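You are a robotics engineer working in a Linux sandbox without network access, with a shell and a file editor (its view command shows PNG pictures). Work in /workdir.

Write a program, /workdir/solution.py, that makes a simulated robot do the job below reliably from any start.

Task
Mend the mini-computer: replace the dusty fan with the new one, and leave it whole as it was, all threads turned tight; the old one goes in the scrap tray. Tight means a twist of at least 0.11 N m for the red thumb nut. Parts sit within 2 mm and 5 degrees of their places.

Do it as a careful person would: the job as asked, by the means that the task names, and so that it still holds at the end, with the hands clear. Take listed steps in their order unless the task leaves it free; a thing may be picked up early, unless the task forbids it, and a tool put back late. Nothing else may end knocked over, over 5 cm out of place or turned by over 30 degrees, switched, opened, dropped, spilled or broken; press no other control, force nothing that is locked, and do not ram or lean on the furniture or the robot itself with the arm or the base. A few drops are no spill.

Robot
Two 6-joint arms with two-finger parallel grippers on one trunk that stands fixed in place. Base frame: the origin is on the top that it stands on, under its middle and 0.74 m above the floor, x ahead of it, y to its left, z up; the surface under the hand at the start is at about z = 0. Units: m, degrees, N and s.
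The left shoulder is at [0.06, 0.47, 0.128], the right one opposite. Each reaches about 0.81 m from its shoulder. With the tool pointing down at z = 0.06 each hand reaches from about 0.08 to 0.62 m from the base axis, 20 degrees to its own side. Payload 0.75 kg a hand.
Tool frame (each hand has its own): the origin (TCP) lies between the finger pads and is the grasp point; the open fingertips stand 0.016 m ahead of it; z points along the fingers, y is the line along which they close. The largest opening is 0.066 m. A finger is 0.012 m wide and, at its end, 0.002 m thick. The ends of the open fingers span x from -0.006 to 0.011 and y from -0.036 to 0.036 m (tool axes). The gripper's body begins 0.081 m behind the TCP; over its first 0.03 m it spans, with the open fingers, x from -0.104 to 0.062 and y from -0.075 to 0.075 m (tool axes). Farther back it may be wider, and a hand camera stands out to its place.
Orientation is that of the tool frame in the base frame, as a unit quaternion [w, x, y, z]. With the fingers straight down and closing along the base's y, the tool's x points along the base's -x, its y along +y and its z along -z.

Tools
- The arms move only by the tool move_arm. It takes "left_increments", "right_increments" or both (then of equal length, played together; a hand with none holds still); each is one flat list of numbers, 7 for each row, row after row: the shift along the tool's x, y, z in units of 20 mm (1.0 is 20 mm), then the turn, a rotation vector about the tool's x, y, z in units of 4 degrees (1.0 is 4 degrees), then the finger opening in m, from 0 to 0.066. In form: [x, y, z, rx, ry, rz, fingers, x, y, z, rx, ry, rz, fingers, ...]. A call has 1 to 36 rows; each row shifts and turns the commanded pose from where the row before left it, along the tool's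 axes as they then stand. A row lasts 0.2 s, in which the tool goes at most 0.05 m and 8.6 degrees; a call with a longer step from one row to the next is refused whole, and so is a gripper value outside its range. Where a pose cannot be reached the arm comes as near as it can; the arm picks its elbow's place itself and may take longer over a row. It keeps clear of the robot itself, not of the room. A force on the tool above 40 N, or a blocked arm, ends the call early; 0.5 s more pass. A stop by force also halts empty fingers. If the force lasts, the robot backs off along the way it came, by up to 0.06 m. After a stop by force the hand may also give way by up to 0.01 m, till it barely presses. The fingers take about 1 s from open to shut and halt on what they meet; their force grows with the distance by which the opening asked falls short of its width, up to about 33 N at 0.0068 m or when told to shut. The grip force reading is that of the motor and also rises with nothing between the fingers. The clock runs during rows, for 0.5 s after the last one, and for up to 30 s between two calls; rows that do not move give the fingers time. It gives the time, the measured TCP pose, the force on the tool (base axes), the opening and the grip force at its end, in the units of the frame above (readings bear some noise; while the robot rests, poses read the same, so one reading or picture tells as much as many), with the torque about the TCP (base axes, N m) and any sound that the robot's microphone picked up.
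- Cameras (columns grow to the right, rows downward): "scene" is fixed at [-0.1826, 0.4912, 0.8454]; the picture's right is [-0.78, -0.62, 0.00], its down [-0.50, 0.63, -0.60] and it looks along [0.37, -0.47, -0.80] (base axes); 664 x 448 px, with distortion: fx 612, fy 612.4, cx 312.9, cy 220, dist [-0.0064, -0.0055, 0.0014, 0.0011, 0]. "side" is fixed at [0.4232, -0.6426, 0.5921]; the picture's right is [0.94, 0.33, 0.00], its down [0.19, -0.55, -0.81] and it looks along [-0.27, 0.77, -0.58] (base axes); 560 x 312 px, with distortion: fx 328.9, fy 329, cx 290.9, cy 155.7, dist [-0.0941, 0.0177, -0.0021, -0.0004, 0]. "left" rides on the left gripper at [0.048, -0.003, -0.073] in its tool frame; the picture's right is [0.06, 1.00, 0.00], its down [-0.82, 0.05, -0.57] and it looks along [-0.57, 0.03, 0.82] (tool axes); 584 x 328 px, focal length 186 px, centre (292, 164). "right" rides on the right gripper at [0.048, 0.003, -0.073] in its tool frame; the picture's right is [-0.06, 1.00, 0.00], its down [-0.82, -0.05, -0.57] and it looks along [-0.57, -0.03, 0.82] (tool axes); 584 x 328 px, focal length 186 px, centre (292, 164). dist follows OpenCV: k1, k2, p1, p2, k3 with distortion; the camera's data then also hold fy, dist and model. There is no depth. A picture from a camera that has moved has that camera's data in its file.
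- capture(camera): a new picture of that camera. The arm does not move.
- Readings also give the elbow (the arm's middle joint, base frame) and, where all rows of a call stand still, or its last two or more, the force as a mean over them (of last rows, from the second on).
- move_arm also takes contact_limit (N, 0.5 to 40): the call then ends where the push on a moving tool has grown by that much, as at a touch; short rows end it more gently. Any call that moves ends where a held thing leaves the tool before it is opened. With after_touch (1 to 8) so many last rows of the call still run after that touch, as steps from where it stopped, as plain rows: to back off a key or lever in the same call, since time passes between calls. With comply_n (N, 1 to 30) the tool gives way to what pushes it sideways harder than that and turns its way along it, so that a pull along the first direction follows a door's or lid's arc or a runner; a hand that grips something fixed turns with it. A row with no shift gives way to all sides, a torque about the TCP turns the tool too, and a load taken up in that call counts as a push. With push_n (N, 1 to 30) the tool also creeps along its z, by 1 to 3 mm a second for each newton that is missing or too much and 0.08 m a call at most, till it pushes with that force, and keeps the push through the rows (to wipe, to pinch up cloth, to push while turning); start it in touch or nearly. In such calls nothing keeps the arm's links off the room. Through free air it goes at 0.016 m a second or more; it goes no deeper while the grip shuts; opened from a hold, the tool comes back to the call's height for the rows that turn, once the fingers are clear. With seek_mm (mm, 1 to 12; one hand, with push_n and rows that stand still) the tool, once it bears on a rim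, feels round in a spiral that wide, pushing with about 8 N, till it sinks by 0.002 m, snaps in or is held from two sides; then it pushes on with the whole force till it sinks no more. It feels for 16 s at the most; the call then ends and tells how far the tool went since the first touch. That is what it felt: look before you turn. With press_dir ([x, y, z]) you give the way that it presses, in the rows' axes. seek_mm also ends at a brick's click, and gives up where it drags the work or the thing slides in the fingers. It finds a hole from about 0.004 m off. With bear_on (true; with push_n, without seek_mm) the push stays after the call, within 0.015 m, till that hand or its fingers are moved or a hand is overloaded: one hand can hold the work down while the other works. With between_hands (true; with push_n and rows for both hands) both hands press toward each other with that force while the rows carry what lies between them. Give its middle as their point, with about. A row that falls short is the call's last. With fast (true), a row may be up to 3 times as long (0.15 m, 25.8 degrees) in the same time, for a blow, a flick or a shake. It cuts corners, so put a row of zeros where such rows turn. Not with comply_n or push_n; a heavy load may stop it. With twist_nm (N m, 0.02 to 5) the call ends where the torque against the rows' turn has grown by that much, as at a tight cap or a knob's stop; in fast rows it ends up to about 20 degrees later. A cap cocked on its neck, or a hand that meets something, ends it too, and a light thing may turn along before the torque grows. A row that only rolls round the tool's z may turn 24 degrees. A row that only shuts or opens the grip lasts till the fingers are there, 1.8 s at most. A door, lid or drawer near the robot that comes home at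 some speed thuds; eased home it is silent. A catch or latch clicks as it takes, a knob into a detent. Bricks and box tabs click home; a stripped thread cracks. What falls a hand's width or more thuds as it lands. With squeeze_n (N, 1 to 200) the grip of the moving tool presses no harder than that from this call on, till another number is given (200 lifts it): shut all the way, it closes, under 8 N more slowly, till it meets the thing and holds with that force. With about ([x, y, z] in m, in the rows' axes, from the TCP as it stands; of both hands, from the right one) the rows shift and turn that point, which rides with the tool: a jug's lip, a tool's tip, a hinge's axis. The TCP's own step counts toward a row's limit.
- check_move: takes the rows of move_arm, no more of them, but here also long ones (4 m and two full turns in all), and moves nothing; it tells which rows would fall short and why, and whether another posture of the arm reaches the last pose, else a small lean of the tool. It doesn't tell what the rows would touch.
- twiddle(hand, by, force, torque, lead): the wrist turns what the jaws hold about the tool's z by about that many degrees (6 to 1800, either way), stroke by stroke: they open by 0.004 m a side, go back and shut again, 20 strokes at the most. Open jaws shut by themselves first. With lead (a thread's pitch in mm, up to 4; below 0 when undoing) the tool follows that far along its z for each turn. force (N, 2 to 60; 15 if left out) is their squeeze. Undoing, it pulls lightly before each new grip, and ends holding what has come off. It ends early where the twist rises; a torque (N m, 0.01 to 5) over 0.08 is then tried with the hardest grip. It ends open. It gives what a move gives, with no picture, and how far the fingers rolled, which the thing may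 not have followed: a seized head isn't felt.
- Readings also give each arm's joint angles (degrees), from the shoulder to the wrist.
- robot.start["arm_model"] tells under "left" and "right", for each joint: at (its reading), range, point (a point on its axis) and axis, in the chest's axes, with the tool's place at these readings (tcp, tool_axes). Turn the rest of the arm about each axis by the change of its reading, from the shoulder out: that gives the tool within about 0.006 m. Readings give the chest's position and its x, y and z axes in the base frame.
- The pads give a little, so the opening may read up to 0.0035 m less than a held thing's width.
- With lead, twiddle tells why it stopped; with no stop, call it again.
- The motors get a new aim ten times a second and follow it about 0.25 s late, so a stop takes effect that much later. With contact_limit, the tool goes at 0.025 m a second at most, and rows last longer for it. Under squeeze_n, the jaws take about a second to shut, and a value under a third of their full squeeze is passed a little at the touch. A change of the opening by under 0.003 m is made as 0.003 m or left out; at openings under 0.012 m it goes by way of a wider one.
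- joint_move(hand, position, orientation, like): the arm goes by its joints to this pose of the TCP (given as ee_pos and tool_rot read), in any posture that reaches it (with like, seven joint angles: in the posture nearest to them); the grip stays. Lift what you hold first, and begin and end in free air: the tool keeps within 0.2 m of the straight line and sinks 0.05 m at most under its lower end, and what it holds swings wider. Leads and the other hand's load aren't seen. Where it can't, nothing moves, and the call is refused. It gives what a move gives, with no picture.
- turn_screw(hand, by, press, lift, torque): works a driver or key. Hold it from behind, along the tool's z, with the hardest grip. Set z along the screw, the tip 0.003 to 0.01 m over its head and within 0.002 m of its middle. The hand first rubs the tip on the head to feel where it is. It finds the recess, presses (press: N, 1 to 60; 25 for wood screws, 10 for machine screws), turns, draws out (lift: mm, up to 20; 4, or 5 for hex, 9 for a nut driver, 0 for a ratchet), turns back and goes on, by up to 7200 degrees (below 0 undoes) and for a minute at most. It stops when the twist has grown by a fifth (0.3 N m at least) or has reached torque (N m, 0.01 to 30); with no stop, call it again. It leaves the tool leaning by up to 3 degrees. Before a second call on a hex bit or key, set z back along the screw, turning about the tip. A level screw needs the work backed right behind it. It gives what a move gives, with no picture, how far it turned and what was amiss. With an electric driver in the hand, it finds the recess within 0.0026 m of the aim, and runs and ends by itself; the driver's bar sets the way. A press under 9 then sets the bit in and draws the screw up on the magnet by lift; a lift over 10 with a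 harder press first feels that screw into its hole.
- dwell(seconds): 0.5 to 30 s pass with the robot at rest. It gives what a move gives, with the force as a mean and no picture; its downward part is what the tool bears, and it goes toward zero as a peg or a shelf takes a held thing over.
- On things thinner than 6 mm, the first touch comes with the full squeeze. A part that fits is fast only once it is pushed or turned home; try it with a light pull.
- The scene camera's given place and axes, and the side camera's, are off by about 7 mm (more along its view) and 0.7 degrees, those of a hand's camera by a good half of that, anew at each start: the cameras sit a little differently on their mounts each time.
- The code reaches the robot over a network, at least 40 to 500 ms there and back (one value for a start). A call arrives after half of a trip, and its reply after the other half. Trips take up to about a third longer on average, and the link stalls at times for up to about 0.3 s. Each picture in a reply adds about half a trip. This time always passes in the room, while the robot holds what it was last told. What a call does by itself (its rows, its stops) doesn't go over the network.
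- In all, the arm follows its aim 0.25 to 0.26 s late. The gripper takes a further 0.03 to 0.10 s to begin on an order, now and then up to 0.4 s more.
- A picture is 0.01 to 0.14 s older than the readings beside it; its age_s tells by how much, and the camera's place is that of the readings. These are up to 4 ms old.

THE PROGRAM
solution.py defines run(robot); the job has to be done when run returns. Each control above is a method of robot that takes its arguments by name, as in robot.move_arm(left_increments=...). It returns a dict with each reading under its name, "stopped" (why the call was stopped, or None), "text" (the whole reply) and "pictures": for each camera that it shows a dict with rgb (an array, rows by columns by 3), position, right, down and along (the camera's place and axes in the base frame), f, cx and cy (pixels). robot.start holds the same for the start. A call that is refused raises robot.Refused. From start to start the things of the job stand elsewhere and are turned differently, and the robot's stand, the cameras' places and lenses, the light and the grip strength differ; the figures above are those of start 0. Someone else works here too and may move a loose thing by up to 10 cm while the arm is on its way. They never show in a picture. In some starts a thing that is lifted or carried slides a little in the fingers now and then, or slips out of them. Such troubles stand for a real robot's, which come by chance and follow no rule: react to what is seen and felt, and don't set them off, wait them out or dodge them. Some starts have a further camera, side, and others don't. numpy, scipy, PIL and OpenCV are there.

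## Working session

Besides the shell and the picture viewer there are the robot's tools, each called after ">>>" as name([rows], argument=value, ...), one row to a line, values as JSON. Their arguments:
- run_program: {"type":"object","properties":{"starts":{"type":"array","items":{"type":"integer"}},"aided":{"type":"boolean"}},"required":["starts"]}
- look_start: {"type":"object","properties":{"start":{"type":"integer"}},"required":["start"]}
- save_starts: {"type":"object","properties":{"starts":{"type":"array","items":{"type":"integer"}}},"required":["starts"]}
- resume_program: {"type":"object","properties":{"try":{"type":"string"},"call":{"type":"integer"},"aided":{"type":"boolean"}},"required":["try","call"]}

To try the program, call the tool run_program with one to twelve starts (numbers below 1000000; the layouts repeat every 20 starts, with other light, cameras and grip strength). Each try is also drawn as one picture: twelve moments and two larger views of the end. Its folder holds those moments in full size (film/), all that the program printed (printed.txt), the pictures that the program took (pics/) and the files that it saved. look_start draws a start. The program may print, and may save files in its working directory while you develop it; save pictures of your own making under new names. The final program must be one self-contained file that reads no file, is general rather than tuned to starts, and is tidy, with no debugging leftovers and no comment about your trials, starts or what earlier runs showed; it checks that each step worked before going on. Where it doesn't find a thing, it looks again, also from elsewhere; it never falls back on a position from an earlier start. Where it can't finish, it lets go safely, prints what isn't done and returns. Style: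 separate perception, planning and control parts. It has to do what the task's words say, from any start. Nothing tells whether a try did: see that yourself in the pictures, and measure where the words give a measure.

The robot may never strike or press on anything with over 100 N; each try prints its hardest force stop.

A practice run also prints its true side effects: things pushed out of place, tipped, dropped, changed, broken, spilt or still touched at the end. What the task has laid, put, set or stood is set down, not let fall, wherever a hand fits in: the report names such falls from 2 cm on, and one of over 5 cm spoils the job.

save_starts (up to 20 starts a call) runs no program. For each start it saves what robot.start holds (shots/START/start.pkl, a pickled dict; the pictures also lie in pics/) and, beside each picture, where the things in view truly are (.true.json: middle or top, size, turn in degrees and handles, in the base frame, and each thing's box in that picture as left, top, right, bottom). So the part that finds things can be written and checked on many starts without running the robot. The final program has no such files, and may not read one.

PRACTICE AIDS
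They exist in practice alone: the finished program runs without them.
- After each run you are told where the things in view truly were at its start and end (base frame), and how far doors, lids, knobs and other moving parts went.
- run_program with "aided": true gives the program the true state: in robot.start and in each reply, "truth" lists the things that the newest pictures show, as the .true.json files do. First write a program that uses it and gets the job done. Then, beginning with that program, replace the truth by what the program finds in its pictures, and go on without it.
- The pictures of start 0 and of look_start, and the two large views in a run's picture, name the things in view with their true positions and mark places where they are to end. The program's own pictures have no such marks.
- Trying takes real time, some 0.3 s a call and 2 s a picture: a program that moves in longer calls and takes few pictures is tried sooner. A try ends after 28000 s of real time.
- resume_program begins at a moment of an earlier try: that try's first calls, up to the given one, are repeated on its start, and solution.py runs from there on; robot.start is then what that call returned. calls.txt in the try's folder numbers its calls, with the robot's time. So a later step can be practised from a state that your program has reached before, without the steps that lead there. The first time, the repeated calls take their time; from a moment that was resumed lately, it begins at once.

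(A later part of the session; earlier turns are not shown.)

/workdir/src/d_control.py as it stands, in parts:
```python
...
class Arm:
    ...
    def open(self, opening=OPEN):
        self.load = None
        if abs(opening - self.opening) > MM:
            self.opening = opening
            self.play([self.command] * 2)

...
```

```bash
cd /workdir && sed -n 1,290p src/e_job.py
```

```text
# ---------------------------------------------------------------------------------------------------------------------
# The job
# ---------------------------------------------------------------------------------------------------------------------

LOOSE, LEANING = Slack(15 * MM, (5, 5, 10)), Slack((15 * MM, 15 * MM, 10 * MM), (12, 12, 15))
STANDING, UPRIGHT = Slack((20 * MM, 20 * MM, MM), (1, 1, 20)), Slack((10 * MM, 10 * MM, 0.2 * MM), (0.2, 0.2, 10))
ON_STUD, ON_PINS = Slack((0.1 * MM, 0.1 * MM, 4 * MM), 0.3), Slack(0.3 * MM, 0.3)
STROKE = 320
NUT_HOME, NUT_NEARLY_HOME, NUT_NEARLY_OFF = 0.0502, 0.0515, 0.0524
FELT_TWIST, PROOF_TWIST = 0.085, 0.16


class Scene:
    """What is known of the things on the table, and the means to learn more."""

    def __init__(self, robot):
        self.robot = robot
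        self.bench = Bench()
        self.arms = [Arm(robot, side, self.bench) for side in ("left", "right")]
        self.out = list(self.arms)
        self.where, self.lost = {}, {CASE, NEW_FAN, SCRAP_TRAY}
        self.fitted = {THE_NUT, THE_LID, THE_OLD_FAN}
        self.close_up = None

    def use(self, arm):
        """Take the other arms out of the way."""
        for other in self.out:
            if other is not arm:
                other.fly(other.linkage.upright(level(0.31, 0.42 * other.sign), 0.20))
        self.out = [arm] if arm else []

    def look_of(self, shape):
        """The shape that a thing shows now, and its pose in the thing's frame; the computer's depends on its state."""
        if shape is CASE and THE_LID in self.fitted:
            return CLOSED_LID if THE_NUT in self.fitted else LID, THE_LID.seat
        return shape, np.eye(4)

    def overviews(self):
        """Pictures of the table, batch by batch: from the fixed cameras, then from the hands as they look round."""
        self.use(None)
        yield [View(self.robot.capture(camera=name)["pictures"][name]) for name in fixed_cameras(self.robot)]
        for x, y in ((0.25, 0.15), (0.12, 0.22)):
            for arm in self.arms:
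                self.use(arm)
                for roll in (0, 120, -120):
                    arm.fly(arm.linkage.upright(level(x, y * arm.sign), 0.22, roll))
                    yield [arm.look()]

    def search_in(self, views, shape):
        seen, seat = self.look_of(shape)
        leans = shape in (NEW_FAN, OLD_FAN)
        frame = search(views, seen, 0.006 if leans else seat[2, 3], LEANING if leans else STANDING,
                       possible=lambda guess: self.bench.elbow_room(guess[:3, 3]) > -0.7 * shape.size[0])
        note("spot", shape.name, frame)  # dev
        if frame is not None:
            self.where[shape] = frame if leans else levelled(frame, 0)
            self.lost.discard(shape)

    def place_of(self, shape):
        """Where a thing was last seen; a lost one is looked for."""
        batches = self.overviews()
        while shape in self.lost:
            views = next(batches, None)
            if views is None:
                raise Setback(f"the {shape.name} is nowhere to be seen")
            self.search_in(views, shape)
        return self.where[shape]

    def footprints(self, but=None):
        return [shape.corners(frame) for shape, frame in self.where.items() if shape is not but]

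    def pose_of(self, part):
        return self.place_of(CASE) @ part.seat if part in self.fitted else self.place_of(part.shape)

    def sight(self, arm, shape, slack, heights=()):
        """A thing's pose in a new picture from a hand, which is kept as a close-up in the thing's own frame.

        If heights are given, the thing stands level at one of them.
        """
        seen, seat = self.look_of(shape)
        view = arm.look()
        guesses = [levelled(self.where[shape], height) for height in heights] or [self.where[shape] @ seat]
        found = functools.reduce(better, (locate(view, seen, guess, slack, radius=0.13) for guess in guesses))
        note("see", seen.name, round(found.share, 2), found.count, found.frame, truth=view)  # dev
        if found.share < 0.8 * seen.clear:
            self.lost.add(shape)
            raise Setback(f"the {shape.name} is not where it was")
        self.where[shape] = found.frame @ inverse(seat)
        self.close_up = view.placed(inverse(self.where[shape]) @ view.camera)
        return self.where[shape]

    def see_computer(self, arm):
        self.where[CASE] = levelled(arm.learn_level(self.sight(arm, CASE, LOOSE)), 0)
        return self.where[CASE]

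    def see(self, arm, part):
        if part in self.fitted:
            return self.see_computer(arm) @ part.seat
        if part is THE_NUT:
            return self.sight(arm, NUT, UPRIGHT, heights=(0, THE_LID.seat[2, 3] + LID.top))
        return self.sight(arm, part.shape, LEANING)

    def see_nut_on_stud(self, arm):
        """The height, in the computer, of the nut on its stud."""
        case = self.see_computer(arm)
        found = fit_slid(self.close_up, NUT, THE_NUT.seat, ON_STUD, grid([0], [0], (-2, -4, 0)) * MM)
        note("nut", round(found.share, 2), found.frame)  # dev
        if found.share < 0.4:
            self.fitted.discard(THE_NUT)
            self.where[NUT] = case @ THE_NUT.seat
            raise Setback("the thumb nut is not on its stud")
        return found.frame[2, 3]


class Handler(Scene):
    """Picks parts up, sets them down and fits them into the computer."""

    def __init__(self, robot):
        super().__init__(robot)
        self.calibrated, self.obstructed = [], []

    # Choosing hands, grips and spots

    def comfort(self, arm, goal):
        """Rates a tool pose; below 5 it is out of reach.

        It is best well within reach, with the gripper's body away from tall things, the wrist unwound, the fingers
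        level with each other (beside a leaning part, not on what it leans on), and unlike any that was obstructed.
        """
        crowding = max(0.0, 0.02 - self.bench.elbow_room(carry(goal, GRIPPER_BODY)).min())
        roll = abs(arm.linkage.roll(goal))
        failures = sum(apart(goal, other) < 0.06 and abs(goal[:3, 1] @ other[:3, 1]) > 0.7 for other in self.obstructed)
        ease = min(arm.linkage.ease(goal), arm.linkage.ease(raised(goal, 0.06)))
        rating = min(ease, 35) - 400 * crowding - 0.03 * roll - 150 * abs(goal[2, 1]) - 40 * failures
        return ease if ease < 5 else max(rating, 6 + rating / 500)

    def best_pose(self, arm, part, grip, frame, in_case):
        """Of the equal poses of a part, the one that is best to grip, as (comfort, pose)."""
        poses = part.variants(frame)[::2 if in_case and part.shape.symmetry == 90 else 1]
        return max(((self.comfort(arm, place @ grip), place) for place in poses), key=lambda entry: entry[0])

    def hand_for(self, part, goal=None, in_case=False):
        """The arm and grip that can take a part to its goal; if there is none, the other arm first passes it on."""
        options = [(arm, grip) for grip in part.grips for arm in self.arms]
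        for _ in range(2):
            frame = self.pose_of(part)
            here = np.array([self.best_pose(arm, part, grip, frame, part in self.fitted)[0] for arm, grip in options])
            there = here if goal is None else np.array([self.best_pose(arm, part, grip, goal, in_case)[0]
                                                        for arm, grip in options])
            both = np.minimum(here, there)
            note("hand for", part.shape.name, here, there)  # dev
            if both.max() >= 5:
                liking = [6 * (arm in self.out) + 15 * (grip is part.grips[0]) for arm, grip in options]
                return options[np.where(both >= 5, both + liking, 0).argmax()]
            (giver, grip), (taker, _) = options[here.argmax()], options[there.argmax()]
            if giver is taker:
                return options[both.argmax()]
            self.pick_up(giver, part, grip)
            self.set_aside(giver, taker)
        raise Setback(f"no hand can take the {part.shape.name} where it belongs")

    def spot_for(self, shape, near, arms):
        """A free place for a thing; the place where the lid will go is kept free while it is still on."""
        footprints = self.footprints(but=shape)
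        radius, linkages = max(np.linalg.norm(shape.size[:2]) / 2, 0.04), [arm.linkage for arm in arms]
        spot = self.bench.spot(radius, near, footprints, linkages)
        if shape is LID or THE_LID not in self.fitted:
            return spot
        kept = self.spot_for(LID, self.where[CASE], self.hand_for(THE_LID)[:1])
        beside = None if kept is None else self.bench.spot(radius, near, footprints + [carry(kept, ring(0.1, 16))], linkages)
        return spot if beside is None else beside

    # Picking up and setting down

    def call_on(self, arm):
        """Bring an arm into play; the first time it learns its own error from the computer."""
        if arm not in self.calibrated:
            case = self.place_of(CASE)
            self.use(arm)
            self.calibrated.append(arm)
            arm.fly(arm.linkage.vantage(arm.linkage.upright(case, 0.15), case, 10))
            self.see_computer(arm)
        self.use(arm)

    def close_in(self, arm, part, grip):
        """Come down on a part, looking again at each stage, till the open fingers stand beside it; gives its pose."""
        before = self.best_pose(arm, part, grip, self.pose_of(part), part in self.fitted)[1]
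        arm.fly(arm.linkage.vantage(raised(before @ grip, 0.10), before, 0))
        comfort, frame = self.best_pose(arm, part, grip, self.see(arm, part), part in self.fitted)
        if comfort < 5 and apart(before, frame) > 0.01:
            raise Setback(f"the {part.shape.name} lies out of the {arm.side} arm's reach")
        for standoff in (0.05, 0.025):
            arm.fly(arm.linkage.vantage(frame @ grip @ level(z=-standoff), frame, 0), NEAR)
            before, frame = frame, part.nearest_variant(self.see(arm, part), frame)
            if apart(before, frame) > standoff / 3 or abs(turn_between(before, frame)) > 12:
                raise Setback(f"the {part.shape.name} has moved")
        arm.open(part.opening)
        arm.go(frame @ grip @ level(z=-0.02), NEAR._replace(height=0.01), pace=0.006)
        arm.go(frame @ grip, FINE, pace=0.006)
        if (arm.tool - frame @ grip)[2, 3] > 4.5 * MM:
            raise Setback(f"the fingers do not get down beside the {part.shape.name}")
        return frame

    def pick_up(self, arm, part, grip):
        self.pose_of(part)
        self.call_on(arm)
        arm.open()
        try:
            frame = self.close_in(arm, part, grip)
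            arm.grasp(part, part.squeeze)
        except Setback:
            self.obstructed.append(arm.goal)
            raise
        self.take(arm, part, inverse(arm.tool) @ frame)

    def take(self, arm, part, held):
        self.where[part.shape] = arm.tool @ held
        self.fitted.discard(part)
        arm.load = Load(part, held)
        arm.lift_clear()
        arm.look()

    def fetch(self, part, goal=None):
        arm, grip = self.hand_for(part, goal)
        self.pick_up(arm, part, grip)
        return arm

    def let_go(self, arm):
        part, held = arm.load
        arm.relax()
        self.where[part.shape] = arm.tool @ held
        arm.open(min(Arm.OPEN, part.width + 0.014))
        arm.lift(0.03)

    def set_down(self, arm, place):
        """Lower the load till the table or a tray bears it, let go, and look whether it stands there."""
        part = arm.load.part
        arm.fly(raised(place @ inverse(arm.load.frame), 0.045))
        arm.look()
        goal = place @ inverse(arm.load.frame)
        arm.go(raised(goal, 0.010), NEAR, pace=0.008)
        arm.sink(goal[2, 3] - part.overrun, lean=0.8)
        if arm.tool[2, 3] > goal[2, 3] + 0.007:
            self.bench.bare[tuple(self.bench.cells(carry(place, ring(0.02, 8))).T)] = False
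            raise Setback(f"something lies where the {part.shape.name} was to go")
        self.let_go(arm)
        self.where[part.shape] = levelled(self.where[part.shape], place[2, 3])
        return self.see(arm, part)

    def set_aside(self, arm, taker=None):
        """Put the load on the bare table, within the reach of the arm that is to take it up again."""
        part, held = arm.load
        spot = self.spot_for(part.shape, arm.tool, {arm, taker or arm})
        note("spot for", part.shape.name, spot)  # dev
        if spot is None:
            raise Setback(f"there is no room to put the {part.shape.name} down")
        tools = [arm.linkage.upright(spot, held[2, 3], roll) for roll in range(-120, 121, 20)]
        tool = max(tools, key=lambda tool: self.comfort(arm, tool) - 0.05 * abs(turn_between(tool, arm.tool)))
        self.set_down(arm, with_yaw(spot, yaw_of(tool @ held)))

    # Fitting

    def bring(self, part):
        """Fetch a part and hold it just above its pins or stud; gives the arm and the seat in the computer's frame."""
        if apart(self.pose_of(part), self.place_of(CASE)) < 0.06 + part.shape.size[0] / 2:
            self.set_aside(self.fetch(part))
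        arm, grip = self.hand_for(part, self.place_of(CASE) @ part.seat, in_case=True)
        self.call_on(arm)
        case = self.place_of(CASE)
        seat = self.best_pose(arm, part, grip, case @ part.seat, in_case=True)[1]
        if part is THE_NUT:
            seat = arm.linkage.upright(seat, grip[2, 3], -STROKE / 2) @ inverse(grip)
        seat = inverse(case) @ seat
        for height, tolerance in ((0.06, ROUGH), (0.025, NEAR), (0.015, NEAR)):
            arm.fly(raised(self.where[CASE] @ seat @ grip, height), tolerance)
            self.see_computer(arm)
        self.pick_up(arm, part, grip)
        for height, tolerance in ((0.035, ROUGH), (0.02, NEAR), (0.005, NEAR)):
            self.hover(arm, seat, height, tolerance)
        return arm, seat

    def hover(self, arm, seat, height, tolerance):
        """Hold the load some way above its pins or stud, and look; once more if it has slid in the fingers.

        The lid hides the computer, and goes by the look that was taken beforehand.
        """
        for _ in range(3):
            (part, held), case = arm.load, self.where[CASE]
            arm.fly(raised(case @ seat @ inverse(held), part.entry + height), tolerance)
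            if part is THE_LID:
```

```bash
cd /workdir && sed -n 290,540p src/e_job.py
```

```text
            if part is THE_LID:
                arm.look()
            elif apart(self.see_computer(arm), case) > 3 * MM + height / 2:
                raise Setback("the computer has moved")
            if np.linalg.norm((arm.load.frame - held)[:3, 3]) < 2 * MM:
                return

    def lower_into_place(self, arm, seat):
        """Thread the load onto its pins or stud from just above them, and lower it to its seat."""
        part, held = arm.load
        load, seat = arm.tool @ held, self.where[CASE] @ seat
        turn = turn_between(seat, load) if part.shape.symmetry else 0.0
        arm.aim(carry(load, part.guide), carry(raised(seat, part.entry), part.guide), turn)
        seated = arm.tool[2, 3] + seat[2, 3] - (arm.tool @ held)[2, 3]
        note("seated at", seated / MM)  # dev
        for radius in (1.5 * MM, 2.5 * MM, 3.5 * MM, None):
            if arm.sink(seated + max(part.entry - 4 * MM, 1.5 * MM)):
                break
            if radius is None:
                raise Setback(f"the {part.shape.name} did not go on")
            arm.stir(radius)
        for radius in (MM, 2 * MM, None):
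            arm.sink(seated - part.overrun / 3, straight=True)
            if arm.tool[2, 3] < seated + 1.5 * MM or radius is None:
                break
            arm.stir(radius)
        note("placed", inverse(self.where[CASE]) @ arm.tool @ held)  # dev
        if arm.tool[2, 3] > seated + 2.2 * MM:
            raise Setback(f"the {part.shape.name} does not go down to its seat")

    def check_seat(self, part, found):
        """Count a part as fitted if this pose, in the computer's frame, is its seat."""
        error = inverse(part.nearest_variant(part.seat, found)) @ found
        note("sits", part.shape.name, error)  # dev
        if np.linalg.norm(error[:2, 3]) > 3 * MM or error[2, 3] > 1.8 * MM or max(tilt_of(error), abs(yaw_of(error))) > 3:
            raise Setback(f"the {part.shape.name} does not sit properly")
        self.fitted.add(part)

    # The thumb nut

    def reach_nut(self, roll):
        """Bring the better placed hand above the nut on its stud, with the wrist rolled to an angle."""
        nut = self.pose_of(THE_NUT)
        arm = max(self.arms, key=lambda arm: self.comfort(arm, arm.linkage.upright(nut, 0.02)) + 10 * (arm in self.out))
        self.call_on(arm)
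        if apart(arm.tool, self.pose_of(THE_NUT)) > 3 * MM:
            arm.fly(arm.linkage.upright(self.pose_of(THE_NUT), 0.07))
            arm.roll(roll - arm.rolled())
            for height in (0.06, 0.042):
                arm.fly(arm.above(self.see(arm, THE_NUT), height), NEAR)
        return arm

    def grip_nut(self, arm, roll, squeeze):
        """Take hold of the nut, with the wrist rolled to an angle and on the stud's axis; gives the nut's height."""
        arm.open(THE_NUT.opening)
        arm.roll(roll - arm.rolled())
        height = self.see_nut_on_stud(arm)
        nut = self.where[CASE] @ level(x=THE_NUT.seat[0, 3], z=height)
        if apart(nut, arm.tool) > 6 * MM:
            raise Setback("the computer has moved")
        arm.go(arm.above(nut, THE_NUT.grips[0][2, 3]), FINE, pace=0.012)
        arm.grasp(THE_NUT, squeeze)
        return height

    def unscrew(self):
        """Turn the nut till it has been near the end of its thread for three strokes running, and lift it off."""
        arm, height, near_end = self.reach_nut(STROKE / 2), 0.0, 0
        for _ in range(14):
            height = self.grip_nut(arm, STROKE / 2, THE_NUT.squeeze if height < NUT_HOME or near_end == 2 else 15)
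            arm.roll(-STROKE)
            near_end = near_end + 1 if height > NUT_NEARLY_OFF else 0
            if near_end == 3:
                break
        else:
            raise Setback("the thumb nut does not come undone")
        gripped, case = arm.tool, self.where[CASE]
        held = inverse(gripped) @ case @ THE_NUT.seat
        arm.lift(0.012)
        arm.load = Load(THE_NUT, held)
        try:
            nut = inverse(self.sight(arm, CASE, LOOSE)) @ arm.tool @ arm.load.frame
        finally:
            held, arm.load, self.where[CASE] = arm.load.frame, None, case
        note("lifted", nut)  # dev
        if nut[2, 3] < THE_NUT.seat[2, 3] + 3 * MM:
            arm.go(gripped, NEAR, pace=0.004)
            raise Setback("the thumb nut is still on its thread")
        self.take(arm, THE_NUT, held)
        return arm

    def recover(self):
        """Get to a safe state with empty hands, from which any step can start anew."""
        for arm in self.out:
            if arm.load and arm.holds(arm.load.part):
                arm.lift_clear()
                self.place_of(CASE)
                self.use(arm)
                self.set_aside(arm)
            fallen = arm.load
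            if fallen:
                self.where[fallen.part.shape] = levelled(arm.tool @ fallen.frame, 0.012)
            arm.relax()
            arm.open()
            arm.rise_to(0.14)
            if fallen:
                self.see(arm, fallen.part)


class Job(Handler):
    """The steps of the repair. Each one checks its own result and can be started anew after a setback."""

    def survey(self):
        first = [View(self.robot.start["pictures"][name]) for name in fixed_cameras(self.robot)]
        for views in self.overviews():
            for view in first + views:
                self.bench.add(view)
            self.bench.find_tall_things(self.footprints())
            for shape in list(self.lost):
                self.search_in(first + views, shape)
            self.bench.find_tall_things(self.footprints())
            first = []
            if not self.lost and self.spot_for(LID, self.where[CASE], self.hand_for(THE_LID)[:1]) is not None:
                return
        if self.lost:
            raise Setback("not found: " + ", ".join(shape.name for shape in self.lost))

    def lay_new_fan_ready(self):
        self.hand_for(THE_NEW_FAN, self.place_of(CASE) @ THE_NEW_FAN.seat, in_case=True)

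    def take_nut_off(self):
        self.set_aside(self.unscrew() if THE_NUT in self.fitted else self.fetch(THE_NUT))

    def take_lid_off(self):
        self.set_aside(self.fetch(THE_LID))

    def scrap_old_fan(self):
        part = THE_OLD_FAN
        arm = self.fetch(part, self.place_of(SCRAP_TRAY))
        for height in (0.12, 0.085):
            place = self.best_pose(arm, part, part.grips[0], self.where[SCRAP_TRAY] @ level(z=height, yaw=90), True)[1]
            arm.fly(place @ part.grips[0])
            self.where[SCRAP_TRAY] = levelled(self.sight(arm, SCRAP_TRAY, STANDING), 0)
        fan = self.set_down(arm, part.nearest_variant(raised(self.where[SCRAP_TRAY], 0.003), place))
        note("in tray", inverse(self.where[SCRAP_TRAY]) @ fan)  # dev
        if apart(fan, self.where[SCRAP_TRAY]) > 0.025 or tilt_of(fan) > 10:
            raise Setback("the dusty fan does not lie in the scrap tray")

    def fit_new_fan(self):
        arm, seat = self.bring(THE_NEW_FAN)
        self.lower_into_place(arm, seat)
        self.let_go(arm)
        self.see_computer(arm)
        found = fit_edges(self.close_up, NEW_FAN, seat, ON_PINS, reaches=(2, 1.5))
        note("on pins", found.share, found.frame)  # dev
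        if found.share < 0.48:
            raise Setback("the new fan is not on its pins")
        self.check_seat(THE_NEW_FAN, found.frame)

    def put_lid_on(self):
        arm, seat = self.bring(THE_LID)
        self.lower_into_place(arm, seat)
        self.let_go(arm)
        self.check_seat(THE_LID, inverse(self.where[CASE]) @ self.see(arm, THE_LID))

    def put_nut_on(self):
        arm, seat = self.bring(THE_NUT)
        self.lower_into_place(arm, seat)
        arm.relax()
        arm.roll(STROKE)
        try:
            nut = inverse(self.see_computer(arm)) @ arm.tool @ arm.load.frame
            self.check_seat(THE_NUT, levelled(nut, nut[2, 3]))
        except Setback:
            arm.roll(-STROKE)
            raise
        arm.open(THE_NUT.opening)
        del self.where[NUT]
        self.see_nut_on_stud(arm)

    def tighten_nut(self):
        """Run the nut down till the twist rises, then wring it, a little harder each time, till it proves tight."""
        if THE_NUT not in self.fitted:
            self.put_nut_on()
        arm = self.reach_nut(-STROKE / 2)
        arm.roll(-STROKE / 2 - arm.rolled())
        idle, squeeze, resists = [arm.roll(6) for _ in range(8)], 25, False
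        for _ in range(20):
            near_home = self.grip_nut(arm, -STROKE / 2, squeeze) < NUT_NEARLY_HOME
            if near_home and resists:
                twists = np.sort([arm.roll(6) for _ in range(7)]) - np.median(idle)
                note("twist", twists[-2], "idle", np.median(idle))  # dev
                if twists[-2] > PROOF_TWIST:
                    return
                resists = np.median(twists) > FELT_TWIST
                squeeze += 5 * resists
            else:
                resists = arm.roll_till_it_resists(STROKE, 20 if near_home else 80, FELT_TWIST, idle)
        raise Setback("the thumb nut does not get tight")

    def withdraw(self):
        self.recover()
        self.use(None)

    def steps(self):
        return [self.survey, self.lay_new_fan_ready, self.take_nut_off, self.take_lid_off, self.scrap_old_fan,
                self.fit_new_fan, self.put_lid_on, self.put_nut_on, self.tighten_nut, self.withdraw]

    def attempt(self, step):
        for count in range(8):
            try:
                if count:
                    self.recover()
                step()
                return True
            except (Setback, self.robot.Refused) as setback:
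                note("SETBACK", setback)  # dev
                checkpoint(self, f"setback{_STATE['calls']}")  # dev
                print(f"{step.__name__}: {setback}")
        return False

    def give_up(self):
        """Set down what is still held, where it is if need be, and take the hands away."""
        with contextlib.suppress(Setback, self.robot.Refused):
            self.recover()
        for arm in self.arms:
            with contextlib.suppress(Setback, self.robot.Refused):
                if arm.load:
                    arm.sink(0.015, straight=True)
                    self.let_go(arm)
        with contextlib.suppress(Setback, self.robot.Refused):
            self.withdraw()


def run(robot):
    job = Job(robot)
    steps = job.steps()
    for step in steps:
        checkpoint(job, step.__name__)  # dev
        if not job.attempt(step):
            job.give_up()
            print("Not done:", ", ".join(undone.__name__.replace("_", " ") for undone in steps[steps.index(step):]))
            return
    print("Done: the new fan is in, the lid is on, the thumb nut is tight and the dusty fan is in the scrap tray.")
```

```bash
cd /workdir && cat src/b_perception.py
```

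```text
# ---------------------------------------------------------------------------------------------------------------------
# Perception: pictures
# ---------------------------------------------------------------------------------------------------------------------

# Tests on log(red / green), log(blue / green) and brightness.
COLOURS = {
    "table": lambda r, b, lit: (b - r > 0.17) & (b > -0.01) & (b < 0.3) & (r < -0.1) & (lit > 40),
    "grey": lambda r, b, lit: (abs(r) < 0.13) & (abs(b) < 0.13) & (lit > 45),
    "white": lambda r, b, lit: (abs(r) < 0.16) & (abs(b) < 0.2) & (lit > 135),
    "red": lambda r, b, lit: (r > 0.42) & (b > -0.25),
    "pink": lambda r, b, lit: (r > 0.12) & (r < 0.46) & (abs(b) < 0.16) & (lit > 70),
    "blue": lambda r, b, lit: (b > 0.3) & (r < 0.0),
    "green": lambda r, b, lit: (r < -0.07) & (b < -0.05),
    "tan": lambda r, b, lit: (r > 0.0) & (r < 0.35) & (b < -0.1),
}

# Weights on red, green, blue and colourfulness: what rises across an edge.
LIGHT = np.array([0.3, 0.55, 0.15, 0.0])
VIVID = np.array([0.3, 0.55, 0.15, 1.0])
WARM = np.array([1.0, 0.0, -0.5, 0.0])
COOL = np.array([-0.5, 0.0, 1.0, 0.0])
REDDISH = np.array([1.0, -1.0, 0.0, 0.0])
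DEEP_RED = np.array([0.35, -0.7, -0.3, 0.0])
BLUISH = np.array([0.0, -1.0, 1.0, 0.0])
GREENISH = np.array([-1.0, 2.0, -1.0, 0.0])


def fixed_cameras(robot):
    return [name for name in ("scene", "side") if name in robot.start["pictures"]]


class View:
    """A picture with its camera, and a mask of the pixels that the hand or its load hides."""

    def __init__(self, picture):
        rgb = np.asarray(picture["rgb"], np.float32)
        self.image = np.dstack([rgb, rgb.max(2) - rgb.min(2)])
        self.hidden = np.zeros(rgb.shape[:2], np.uint8)
        self.focal = np.array([picture["f"], picture.get("fy", picture["f"])], float)
        self.centre = np.array([picture["cx"], picture["cy"]], float) - 0.5
        self.distortion = np.array(picture.get("dist", np.zeros(5)), float)
        self.camera = pose(nearest_rotation([picture["right"], picture["down"], picture["along"]]), picture["position"])

    def placed(self, camera):
        """The same picture with the camera given in another frame."""
        other = copy.copy(self)
        other.camera = camera
        return other

    def project(self, points):
        local = carry(inverse(self.camera), points)
        x, y = np.moveaxis(local[..., :2] / np.maximum(local[..., 2:], MM), -1, 0)
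        if self.distortion.any():
            k1, k2, p1, p2, k3 = self.distortion
            r2 = np.minimum(x * x + y * y, 2.0)
            gain = 1 + r2 * (k1 + r2 * (k2 + r2 * k3))
            x, y = (x * gain + 2 * p1 * x * y + p2 * (r2 + 2 * x * x),
                    y * gain + 2 * p2 * x * y + p1 * (r2 + 2 * y * y))
        return np.stack([x, y], -1) * self.focal + self.centre

    def sample(self, pixels, image=None):
        return cv2.remap(self.image if image is None else image, pixels.astype(np.float32), None, cv2.INTER_LINEAR,
                         borderMode=cv2.BORDER_REPLICATE)

    def shows(self, pixels):
        limit = np.array(self.hidden.shape[::-1]) - 3
        index = np.clip(pixels, 0, limit).round().astype(int)
        return ((pixels > 2) & (pixels < limit)).all(-1) & (self.hidden[index[..., 1], index[..., 0]] == 0)

    def hide(self, pixels, margin=2):
        outline = cv2.convexHull(np.clip(pixels, -5000, 5000).round().astype(np.int32))
        cv2.fillConvexPoly(self.hidden, outline, 1)
        cv2.polylines(self.hidden, [outline], True, 1, 2 * margin + 1)

    def colour_maps(self, xs, ys, height):
        """For a level grid of points: which of them show, and which have each colour."""
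        pixels = self.project(grid(xs, ys, [height]).reshape(len(xs), len(ys), 3))
        rgb = self.sample(pixels, cv2.GaussianBlur(self.image, (0, 0), 0.6))
        red, green, blue = np.moveaxis(np.log(rgb[..., :3] + 8), -1, 0)
        shown = self.shows(pixels)
        return shown, {name: test(red - green, blue - green, rgb @ LIGHT) & shown for name, test in COLOURS.items()}


# ---------------------------------------------------------------------------------------------------------------------
# Perception: what the things look like
# ---------------------------------------------------------------------------------------------------------------------

Edges = namedtuple("Edges", "point along rising facing weights fine")


def pick(edges, chosen):
    return Edges(*(column[chosen] for column in edges))


class Shape:
    """The look of a thing, built from millimetres; its origin lies under its middle.

    Coloured patches in its top plane say roughly where it is; its edges then give the exact pose. `roughness` is by
    how many pixels they may stray from their line, and `clear` the share of them that match in a clear sighting.
    """

    def __init__(self, name, size, top, symmetry, clear=0.75, roughness=0.4):
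        self.name, self.size, self.top, self.symmetry = name, np.array(size) * MM, top * MM, symmetry
        self.clear, self.roughness = clear, roughness
        self.rows, self.patches, self.blocks = [], [], []

    def edge(self, points, along, rising, weights, facing=(0, 0, 0), fine=False):
        """Edge points; the weighted colour rises toward `rising`, and they show from the `facing` side only."""
        count = len(points)
        columns = [np.broadcast_to(np.asarray(c, float), (count, np.shape(c)[-1]))
                   for c in (points * MM, along, rising, facing, weights)]
        self.rows.append(columns + [np.full(count, fine)])

    def line(self, start, end, count, rising, weights, **how):
        start, end = np.array(start, float), np.array(end, float)
        self.edge(start + (np.arange(count)[:, None] + 0.5) / count * (end - start), unit(end - start), rising,
                  weights, **how)

    def rectangle(self, middle, half, count, weights, outward=1, facing=0, upward=0.0, corner=4, fine=False):
        for normal in (X, Y, -X, -Y):
            along = np.cross(Z, normal)
            centre, reach = middle + normal * (abs(normal[:2]) @ half), along * (abs(along[:2]) @ half - corner)
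            self.line(centre - reach, centre + reach, count, outward * normal, weights,
                      facing=facing * normal + upward * Z, fine=fine)

    def circle(self, middle, radius, count, weights, outward=1, facing=0, fine=False):
        normal = ring(1, count)
        self.edge(middle + radius * normal, np.cross(Z, normal), outward * normal, weights, facing * normal, fine)

    def patch(self, colours, points):
        self.patches.append((colours.split(), np.array(points, float)[:, :2] * MM))

    def block(self, low, high):
        """A part of the thing that hides the edges behind it."""
        self.blocks.append((np.array(low) * MM, np.array(high) * MM))

    def corners(self, frame):
        return carry(frame, grid((-0.5, 0.5), (-0.5, 0.5), (0, 1)) * self.size)

    def edges_from(self, eye):
        edges = Edges(*map(np.concatenate, zip(*self.rows)))
        sight = edges.point - eye + 1e-9
        clear = (edges.facing * sight).sum(1) <= 0
        for low, high in self.blocks:
            first, second = (low - eye) / sight, (high - eye) / sight
            enter, leave = np.minimum(first, second).max(1), np.maximum(first, second).min(1)
            clear &= (enter > leave) | (enter > 0.995)
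        return pick(edges, clear)


def border(half_x, half_y):
    """Points round a rectangle."""
    return np.vstack([grid((-half_x, half_x), spread(half_y, 10)), grid(spread(half_x, 10), (-half_y, half_y))])


def lid_shape(with_nut):
    shape = Shape("lid", (130, 116, 37), top=23, symmetry=360, clear=0.92)
    shape.rectangle((0, 0, 23), (65, 58), 24, WARM, outward=-1, corner=5)
    for x, side in grid(np.arange(-52, 9, 5), (1, -1)):
        for way in (1, -1):
            shape.line((x + way, 29 * side, 23), (x + way, 49 * side, 23), 3, way * X, LIGHT, fine=True)
            shape.edge(np.array([[x, (39 + 11 * way) * side, 23]]), X, way * side * Y, LIGHT, fine=True)
    shape.block((-58, -23, 23), (14, 23, 38))
    shape.patch("grey", np.vstack([border(60, 54), grid((22, 58), spread(50, 10))]))
    shape.patch("table", border(78, 71))
    if with_nut:
        shape.block((29, -11, 23), (51, 11, 40))
        shape.patch("red", ring(6, 8) + (40, 0, 0))
    else:
        shape.circle((40, 0, 23), 2.8, 12, LIGHT, fine=True)
    return shape


def case_shape():
    shape = Shape("computer", (130, 116, 30), top=12, symmetry=360, clear=0.8)
    shape.rectangle((0, 0, 10.6), (60, 53), 20, VIVID, outward=-1, facing=-1)
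    shape.rectangle((0, 0, 26.6), (65, 58), 20, COOL, facing=-1, upward=0.15, corner=6)
    shape.rectangle((0, 0, 30), (61.8, 55), 20, COOL, facing=-1, upward=-0.7, corner=6)
    shape.rectangle((-16, 0, 10.6), (23.6, 24), 12, REDDISH, outward=-1, facing=1, upward=-0.1, corner=2)
    shape.rectangle((36, 34, 12.6), (15, 11), 8, BLUISH, outward=-1, corner=2)
    shape.rectangle((38, -30, 12.6), (11, 15), 8, GREENISH, corner=2)
    shape.block((-39, -23.5, 0), (7, 23.5, 35))
    for side in (1, -1):
        shape.block((61.5 * side - 1.5, -56, 0), (61.5 * side + 1.5, 56, 29.9))
        shape.block((-63, 54.5 * side - 1.5, 0), (63, 54.5 * side + 1.5, 29.9))
    shape.patch("green", np.vstack([grid(spread(25, 8) - 20, (-42, -34, 34, 42)), grid((20, 30, 50), (-5, 5, 14))]))
    shape.patch("blue table", grid((28, 36, 44), (30, 38)))
    shape.patch("grey", grid((34, 42), (-38, -30, -22)))
    return shape


def fan_shape(name, hub, blades, hub_radius):
    shape = Shape(name, (50, 50, 12), top=12, symmetry=90)
    shape.rectangle((0, 0, 12), (25, 25), 14, VIVID, facing=-1)
    shape.rectangle((0, 0, 0), (25, 25), 14, VIVID, facing=1)
    shape.circle((0, 0, 11.8), hub_radius, 24, LIGHT, outward=-1)
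    shape.circle((0, 0, 12), 23.3, 36, LIGHT, facing=-1, fine=True)
    for x, y in grid((-20, 20), (-20, 20)):
        shape.circle((x, y, 12), 1.8, 8, LIGHT, fine=True)
    shape.patch(hub, np.vstack([ring(2, 3), ring(6, 8)]))
    shape.patch(blades, ring(16, 20))
    shape.patch("table pink green red", ring(43, 28))
    return shape


def nut_shape():
    shape = Shape("thumb nut", (20, 20, 16), top=12, symmetry=0, clear=0.8, roughness=1.0)
    shape.circle((0, 0, 15.05), 9.7, 83, DEEP_RED, outward=-1, facing=-1)
    shape.circle((0, 0, 4.6), 9.45, 59, DEEP_RED, outward=-1, facing=1)
    shape.circle((0, 0, 16), 1.8, 16, LIGHT, fine=True)
    shape.patch("red", np.vstack([ring(4, 6), ring(7, 10)]))
    shape.patch("table grey pink", ring(22, 20))
    shape.patch("table grey pink green", ring(40, 20))
    return shape


def tray_shape():
    shape = Shape("scrap tray", (140, 120, 28), top=14, symmetry=180)
    shape.rectangle((0, 0, 28), (70, 60), 20, REDDISH, outward=-1, facing=-1, corner=10)
    shape.rectangle((0, 0, 1), (70, 60), 20, REDDISH, outward=-1, facing=1, corner=10)
    shape.patch("red", border(60, 50))
    shape.patch("red", border(35, 25))
    shape.patch("table", border(80, 70))
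    return shape


CLOSED_LID, LID, CASE, NUT = lid_shape(with_nut=True), lid_shape(with_nut=False), case_shape(), nut_shape()
NEW_FAN = fan_shape("new fan", "white", "blue", 10.0)
OLD_FAN = fan_shape("dusty fan", "tan", "tan", 10.5)
SCRAP_TRAY = tray_shape()

# One finger in tool axes, with the jaws shut: its sharp edges with the side of the background, and its two solid parts.
FINGER_EDGES = [((3.4, 0, 15.9), (-3.9, -0.3, 16.2), 6, Z), ((-2.6, -0.3, 12.8), (-24.3, -6.25, -47.4), 30, -X),
                ((8.6, -2.3, 14.8), (17.5, -22.3, -30.2), 30, X), ((10.1, -6.35, -43.2), (17.1, -7.1, -50.6), 12, -X),
                ((18.0, -7.6, -55.6), (7.6, -7.6, -55.6), 12, Z), ((19.2, -4.5, -39.0), (26.6, -10.45, -46.4), 10, X)]
FINGER_PARTS = [[(-33, -9, -70), (-3.8, 0, 16.4), (5.2, 0, 16.2), (8.3, -1.7, 16.2), (17.5, -22.3, -30.2),
                 (0, -30, -60)],
                [(19.2, -4.5, -39), (26.6, -10.5, -46.4), (30, -45, -47), (-10, -45, -70), (-10, -9, -66)]]


def finger_shape(gap):
    shape = Shape("fingers", (0, 0, 0), top=0, symmetry=360)
    for side in (1, -1):
        for start, end, count, rising in FINGER_EDGES:
            start, end = (np.array([start, end]) - Y * gap / MM / 2) * (1, side, 1)
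            shape.line(start, end, count, rising, LIGHT)
    return shape


# ---------------------------------------------------------------------------------------------------------------------
# Perception: finding things
# ---------------------------------------------------------------------------------------------------------------------

Sighting = namedtuple("Sighting", "frame share count")
Slack = namedtuple("Slack", "shift turn")
NOTHING = Sighting(None, 0.0, 0)


def better(first, second):
    """The sighting that matches the picture better; the first one if there is little between them."""
    return second if second.share * second.count > 1.03 * first.share * first.count else first


def visible_edges(view, shape, frame):
    return shape.edges_from(carry(inverse(frame), view.camera[:3, 3]))


def edge_pixels(view, edges, frame):
    """Where the edge points fall in the picture, and their normals toward the rising side."""
    pixels = view.project(carry(frame, edges.point))
    along = unit(view.project(carry(frame, edges.point + 1e-4 * edges.along)) - pixels)
    normals = along[:, ::-1] * (-1, 1)
    rising = view.project(carry(frame, edges.point + 1e-4 * edges.rising)) - pixels
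    return pixels, normals * np.where((rising * normals).sum(1) < 0, -1, 1)[:, None]


def nearest_steps(view, pixels, normals, weights, reach):
    """The strongest rise of colour within some pixels along each normal: its place, and whether there is one."""
    steps = spread(reach + 1.0, 0.5)
    line = pixels[:, None] + steps[None, :, None] * normals[:, None]
    sideways = (normals[:, ::-1] * (-0.7, 0.7))[:, None]
    profile = np.einsum("nmc,nc->nm", sum(view.sample(line + k * sideways) for k in (-1, 0, 1)) / 3, weights)
    slope = profile[:, 2:] - profile[:, :-2]
    slope = (slope[:, :-2] + 2 * slope[:, 1:-1] + slope[:, 2:]) / 4
    before, here, after, steps = slope[:, :-2], slope[:, 1:-1], slope[:, 2:], steps[3:-3]
    merit = np.where((here >= before) & (here > after), here, 0) * np.exp(-0.5 * (steps / reach) ** 2)
    best = np.arange(len(pixels)), merit.argmax(1)
    bend = np.minimum(before[best] - 2 * here[best] + after[best], -1e-6)
    offsets = steps[best[1]] + 0.25 * np.clip((before[best] - after[best]) / bend, -1, 1)
    return pixels + offsets[:, None] * normals, merit[best] > 4


def fit_edges(view, shape, prior, slack, start=None, reaches=(5, 3, 2, 1.5), pivot=None):
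    """Move a shape, within some slack of its prior pose, till its edges lie on those of the picture."""
    pivot = carry(prior, shape.top * Z) if pivot is None else pivot
    stiffness = np.diag(np.r_[np.broadcast_to(slack.shift, 3), np.radians(np.broadcast_to(slack.turn, 3))] ** -2.0)
    frame = prior if start is None else start
    change = frame @ inverse(prior)
    state = np.r_[carry(change, pivot) - pivot, rotation_vector(change)]
    for reach in reaches:
        edges = visible_edges(view, shape, frame)
        if reach > 3:
            edges = pick(edges, ~edges.fine)
        if len(edges.point) < 8:
            return NOTHING
        pixels, normals = edge_pixels(view, edges, frame)
        shown = view.shows(pixels)
        targets, found = nearest_steps(view, pixels, normals, edges.weights, max(reach, 2.5 * shape.roughness))
        for step in range(5):
            points = carry(frame, edges.point)
            pixels = view.project(points)
            misses = ((targets - pixels) * normals).sum(1)
            slopes = np.stack([((view.project(points + d) - pixels) * normals).sum(1) for d in np.eye(3) * 1e-5], 1)
            jacobian = np.c_[slopes, np.cross(points - pivot - state[:3], slopes)] * 1e5
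            trust = 4 * (shown & found) / (1 + (misses / max(shape.roughness, 0.5 * reach / (1 + step))) ** 2) ** 2
            state = state + np.linalg.solve(jacobian.T * trust @ jacobian + stiffness,
                                            jacobian.T @ (trust * misses) - stiffness @ state)
            turn = rotation_by(state[3:])
            frame = pose(turn, pivot + state[:3] - turn @ pivot) @ prior
    count = int((shown & found & (abs(misses) < shape.roughness + 0.4)).sum())
    return Sighting(frame, count / max(shown.sum(), 0.15 * len(shown), 30), count)


def fit_slid(view, shape, frame, slack, shifts):
    """The pose of a shape that can only have slid, by about one of some shifts."""
    return functools.reduce(better, (fit_edges(view, shape, pose(None, shift) @ frame, slack) for shift in shifts))


def best_shift(view, shape, frame, shifts, blur):
    """Of many shifts of a shape, the one that puts its bold edges on the most contrast: (contrast, frame)."""
    edges = visible_edges(view, shape, frame)
    edges = pick(edges, ~edges.fine)
    edges = pick(edges, slice(None, None, 1 + len(edges.point) // 110))
    across = blur * edge_pixels(view, edges, frame)[1]
    image = cv2.GaussianBlur(view.image, (0, 0), 0.6 * blur)
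    pixels = view.project(carry(frame, edges.point) + shifts[:, None])
    rises = np.einsum("snc,nc->sn", view.sample(pixels + across, image) - view.sample(pixels - across, image),
                      edges.weights)
    scores = (np.tanh(rises / 25) * view.shows(pixels)).mean(1)
    return scores.max(), pose(None, shifts[scores.argmax()]) @ frame


def colour_candidates(view, shape, around, radius, least=0.45, most=3):
    """Level poses near a frame at which the shape's patches have their colours, as (merit, frame), best first."""
    cell = 2 * MM if shape.size[0] < 0.06 else 4 * MM
    rim = 1 + int(max(np.linalg.norm(points, axis=1).max() for _, points in shape.patches) / cell + 0.5)
    steps = spread(radius + rim * cell, cell)
    xs, ys = around[0, 3] + steps, around[1, 3] + steps
    shown, maps = view.colour_maps(xs, ys, around[2, 3] + shape.top)
    layers = [(sum(maps[name] for name in names) > 0) + np.float32(0.35) * ~shown for names, _ in shape.patches]
    yaws = np.arange(0, shape.symmetry, 7.5) if shape.size[0] > 0.06 else [0.0]
    merits = np.ones((len(yaws),) + shown.shape, np.float32)
    for merit, yaw in zip(merits, yaws):
        for layer, (_, points) in zip(layers, shape.patches):
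            kernel = np.zeros((2 * rim + 1,) * 2, np.float32)
            np.add.at(kernel, tuple((points @ level(yaw=yaw)[:2, :2].T / cell).round().astype(int).T + rim), 1)
            merit *= cv2.filter2D(layer, -1, kernel / len(points), borderType=cv2.BORDER_CONSTANT).clip(0)
    merits = merits ** (1 / len(layers)) * (np.hypot(*np.meshgrid(steps, steps)) <= radius)
    found = []
    while len(found) < most and merits.max() > least:
        k, i, j = np.unravel_index(merits.argmax(), merits.shape)
        found.append((float(merits[k, i, j]), level(xs[i], ys[j], around[2, 3], yaws[k])))
        alike = abs((np.array(yaws) - yaws[k] + 180) % 360 - 180) < 50
        merits[alike] *= np.hypot(*np.meshgrid(xs - xs[i], ys - ys[j], indexing="ij")) > shape.size[0] / 2
    return found


def fit_roughly_placed(view, shape, guess, slack, lean=0):
    """The pose of a shape from a guess that may be off by a centimetre, by some lean, and by any yaw for a fan."""
    turns = np.arange(0, 90, 6) if shape.symmetry == 90 else spread(8 + lean, 4) if shape.symmetry else [0]
    step, sight = shape.size[0] / 40 + MM, unit(guess[:3, 3] - view.camera[:3, 3])
    shifts = grid(spread(4 * step, step), spread(4 * step, step), [0])
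    if np.min(slack.shift) >= MM:
        shifts = (shifts[:, None] + spread(0.016, 0.008)[:, None] * sight).reshape(-1, 3)
    frames = [guess @ pose(rotation_by(tilt), shape.top * Z) @ level(z=-shape.top, yaw=turn)
              for tilt in ring(math.radians(lean), 8 if lean else 1) for turn in turns]
    ranked = sorted((best_shift(view, shape, frame, shifts, 2.5) for frame in frames), key=lambda entry: -entry[0])
    best = NOTHING
    for _, frame in ranked[:5 if lean else 2]:
        rough = fit_edges(view, shape, frame, slack, reaches=(7, 5, 4)).frame
        for nudge in (0, -2.5 * MM, 2.5 * MM) if rough is not None else ():
            best = better(best, fit_edges(view, shape, frame, slack, rough @ level(x=nudge), (3, 2, 2, 1.5)))
    return best


def fit_either_way_round(view, shape, guess, slack, lean=0):
    """As fit_roughly_placed, but a doubtful match is tried once more, also turned end for end."""
    best = first = fit_roughly_placed(view, shape, guess, slack, lean)
    if shape.symmetry == 360 and 0.4 < first.share < shape.clear:
        for yaw in (0, 180):
            best = better(best, fit_roughly_placed(view, shape, first.frame @ level(yaw=yaw), slack))
    return best


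def locate(view, shape, guess, slack, radius):
    """A shape's pose in a picture: where it is thought to be, else wherever it shows within the radius."""
    best = better(fit_edges(view, shape, guess, slack), fit_either_way_round(view, shape, guess, slack))
    if best.share < shape.clear:
        starts = [guess] + [frame for _, frame in colour_candidates(view, shape, guess, radius)]
        for lean, start in list(itertools.product((0, 20) if np.min(slack.turn) > 10 else (0,), starts))[1:]:
            best = better(best, fit_either_way_round(view, shape, start, slack, lean))
            if best.share > shape.clear:
                break
    return best


def search(views, shape, height, slack, possible):
    """The pose of a shape that stands at about some height, at any place that a test deems possible, or None."""
    best, frame = 0.42, None
    for view in views:
        for merit, guess in colour_candidates(view, shape, level(x=0.22, z=height), 0.5, most=5):
            found = fit_roughly_placed(view, shape, guess, slack) if merit > best and possible(guess) else NOTHING
            if merit * found.share > best:
                best, frame = merit * found.share, found.frame
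    return frame


def camera_mount(view, tool, gap):
    """Where a hand camera truly sits on its tool, from how the open fingers show in its picture."""
    own, fingers, nominal = view.placed(np.eye(4)), finger_shape(gap), inverse(view.camera) @ tool
    shifts = grid(spread(9, 1.2), spread(11, 1.2), spread(16, 1.6)) * MM
    start = best_shift(own, fingers, nominal, shifts, 3)[1]
    found = fit_edges(own, fingers, nominal, Slack(5 * MM, 0.35), start, (6, 4, 3, 2, 2), pivot=np.zeros(3))
    return found._replace(frame=inverse(found.frame))


def hide_fingers(view, tool, gap):
    for side in (1, -1):
        for part in FINGER_PARTS:
            view.hide(view.project(carry(tool, (np.array(part) * MM - Y * gap / 2) * (1, side, 1))))
```

```bash
cd /workdir && timeout 560 python3 dev/mock.py 0 100
```

```text
15 ok case (139 12 179) leaf (481 -74 2) scrap (247 234 -96) fan (241 -230 154)  side {'mast': (np.float64(0.02), 'put_nut_on', (np.float64(108.0), np.float64(13.0), np.float64(129.0)))} 
21 ok case (238 54 -21) leaf (450 120 -1) scrap (150 242 -92) fan (392 -156 130) moved thumb nut to (-11 302) {'leaflet': (np.float64(0.051), 'fit_new_fan', (np.float64(394.0), np.float64(-152.0), np.float64(28.0)))} 
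28 ok case (163 -14 -100) leaf (503 47 -4) scrap (295 214 -74) fan (377 -242 31) moved lid to (43 -176) side {'leaflet': (np.float64(0.027), 'fit_new_fan', (np.float64(386.0), np.float64(-238.0), np.float64(36.0)))} 
29 ok ROUND case (174 -75 119) leaf (-183 101 178) scrap (-42 -228 90) fan (14 153 -36)  side {'mast': (np.float64(0.016), 'fit_new_fan', (np.float64(25.0), np.float64(61.0), np.float64(144.0)))} 
done 100 of 100 with hits 10 setbacks 17 cpu 7.2533918833732605
```

```bash
cd /workdir && python3 -c "
import pickle,collections
R=pickle.load(open('dev/mock.pkl','rb'))
for seed,ok,text,hits,lines,calls,t in R:
    if hits or lines: print(seed,text,{k:(float(v[0]),v[1],tuple(map(float,v[2]))) for k,v in hits.items()},lines,calls)
" | cut -c1-330
```

```text
3 ROUND case (240 50 156) leaf (-181 -116 179) scrap (164 -227 83) fan (145 281 96) moved thumb nut to (-74 344) side {} ['put_nut_on: the thumb nut is not where it was'] 186
4 case (225 75 -42) leaf (578 65 3) scrap (373 324 -98) fan (367 -361 -14) moved scrap tray to (281 341) {} ['scrap_old_fan: the scrap tray is not where it was'] 223
12 case (130 118 -131) leaf (452 -60 2) scrap (294 267 -102) fan (248 -269 -23) moved thumb nut to (220 -24) {'mast': (0.002, 'tighten_nut', (104.0, 88.0, 77.0))} [] 208
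15 case (139 12 179) leaf (481 -74 2) scrap (247 234 -96) fan (241 -230 154)  side {'mast': (0.02, 'put_nut_on', (108.0, 13.0, 129.0))} [] 180
21 case (238 54 -21) leaf (450 120 -1) scrap (150 242 -92) fan (392 -156 130) moved thumb nut to (-11 302) {'leaflet': (0.051, 'fit_new_fan', (394.0, -152.0, 28.0))} ['put_nut_on: the thumb nut is not where it was'] 200
22 case (232 -71 -113) leaf (533 99 2) scrap (282 305 -123) fan (467 -202 30)  {'leaflet': (0.009, 'fit_new_fan', (472.0, -201.0, 51.0))} [] 179
23 case (303 58 -168) leaf (570 96 2) scrap (164 248 -85) fan (296 -304 -95) moved lid to (190 -153) {} ["put_lid_on: the lid lies out of the left arm's reach"] 220
25 case (221 -60 63) leaf (546 -29 -1) scrap (284 281 -81) fan (294 -278 -165) moved scrap tray to (195 245) side {} ['scrap_old_fan: the scrap tray is not where it was'] 194
28 case (163 -14 -100) leaf (503 47 -4) scrap (295 214 -74) fan (377 -242 31) moved lid to (43 -176) side {'leaflet': (0.027, 'fit_new_fan', (386.0, -238.0, 36.0))} [] 178
29 ROUND case (174 -75 119) leaf (-183 101 178) scrap (-42 -228 90) fan (14 153 -36)  side {'mast': (0.016, 'fit_new_fan', (25.0, 61.0, 144.0))} ["fit_new_fan: the new fan lies out of the right arm's reach"] 195
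41 case (342 -13 4) leaf (543 -62 3) scrap (295 254 -81) fan (295 -151 -131)  {} ['take_nut_off: the left arm cannot reach there'] 185
43 case (249 118 34) leaf (572 94 0) scrap (376 360 -123) fan (207 -157 105) moved thumb nut to (348 -49) {} ["put_nut_on: the thumb nut lies out of the left arm's reach"] 222
44 ROUND case (188 -31 102) leaf (-232 76 -178) scrap (-19 -228 115) fan (-49 92 -96)  side {'mast': (0.014, 'fit_new_fan', (52.0, 22.0, 116.0))} [] 178
50 case (185 52 -157) leaf (553 31 4) scrap (283 264 -106) fan (438 -239 88)  side {'leaflet': (0.013, 'fit_new_fan', (443.0, -236.0, 27.0))} [] 185
51 case (133 90 -151) leaf (490 -85 -2) scrap (283 355 -92) fan (284 -139 136) moved thumb nut to (209 217) side {'mast': (0.015, 'tighten_nut', (98.0, 71.0, 77.0))} [] 198
52 case (271 2 -118) leaf (496 -8 1) scrap (185 243 -58) fan (238 -210 -165) moved lid to (53 121) {} ["put_lid_on: the lid lies out of the right arm's reach"] 187
69 case (314 63 -154) leaf (553 -16 -0) scrap (183 221 -84) fan (331 -262 -39) moved scrap tray to (89 235) {} ['scrap_old_fan: the scrap tray is not where it was'] 228
75 case (126 -76 76) leaf (567 54 2) scrap (233 293 -75) fan (258 -198 -157) moved thumb nut to (280 93) side {} ["put_nut_on: the thumb nut lies out of the right arm's reach"] 197
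82 case (148 36 -9) leaf (494 74 -3) scrap (263 324 -78) fan (390 -205 71) moved lid to (66 -149) side {'mast': (0.003, 'put_lid_on', (115.0, -60.0, 125.0))} [] 182
83 case (323 -56 -26) leaf (562 30 4) scrap (157 242 -92) fan (263 -150 159) moved new fan to (196 -109) {} ['fit_new_fan: the new fan is not where it was'] 203
84 case (356 -20 9) leaf (553 -87 -2) scrap (228 247 -73) fan (230 -176 -134) moved scrap tray to (306 310) {} ['take_nut_off: the left arm cannot reach there'] 180
92 case (216 -36 -158) leaf (580 -74 -4) scrap (259 274 -63) fan (405 -228 9) moved thumb nut to (402 35) {} ["put_nut_on: the thumb nut lies out of the right arm's reach"] 191
93 case (228 -70 -117) leaf (438 3 0) scrap (213 248 -119) fan (215 -324 -65) moved thumb nut to (76 113) {} ["put_nut_on: the thumb nut lies out of the right arm's reach"] 211
98 case (265 -70 -117) leaf (492 1 -4) scrap (322 279 -57) fan (148 -296 -159) moved new fan to (56 -281) {} ['fit_new_fan: the new fan is not where it was'] 190
99 case (282 35 -77) leaf (510 23 4) scrap (283 275 -82) fan (365 -246 -146) moved lid to (22 257) {} ["put_lid_on: the lid lies out of the left arm's reach"] 191
```

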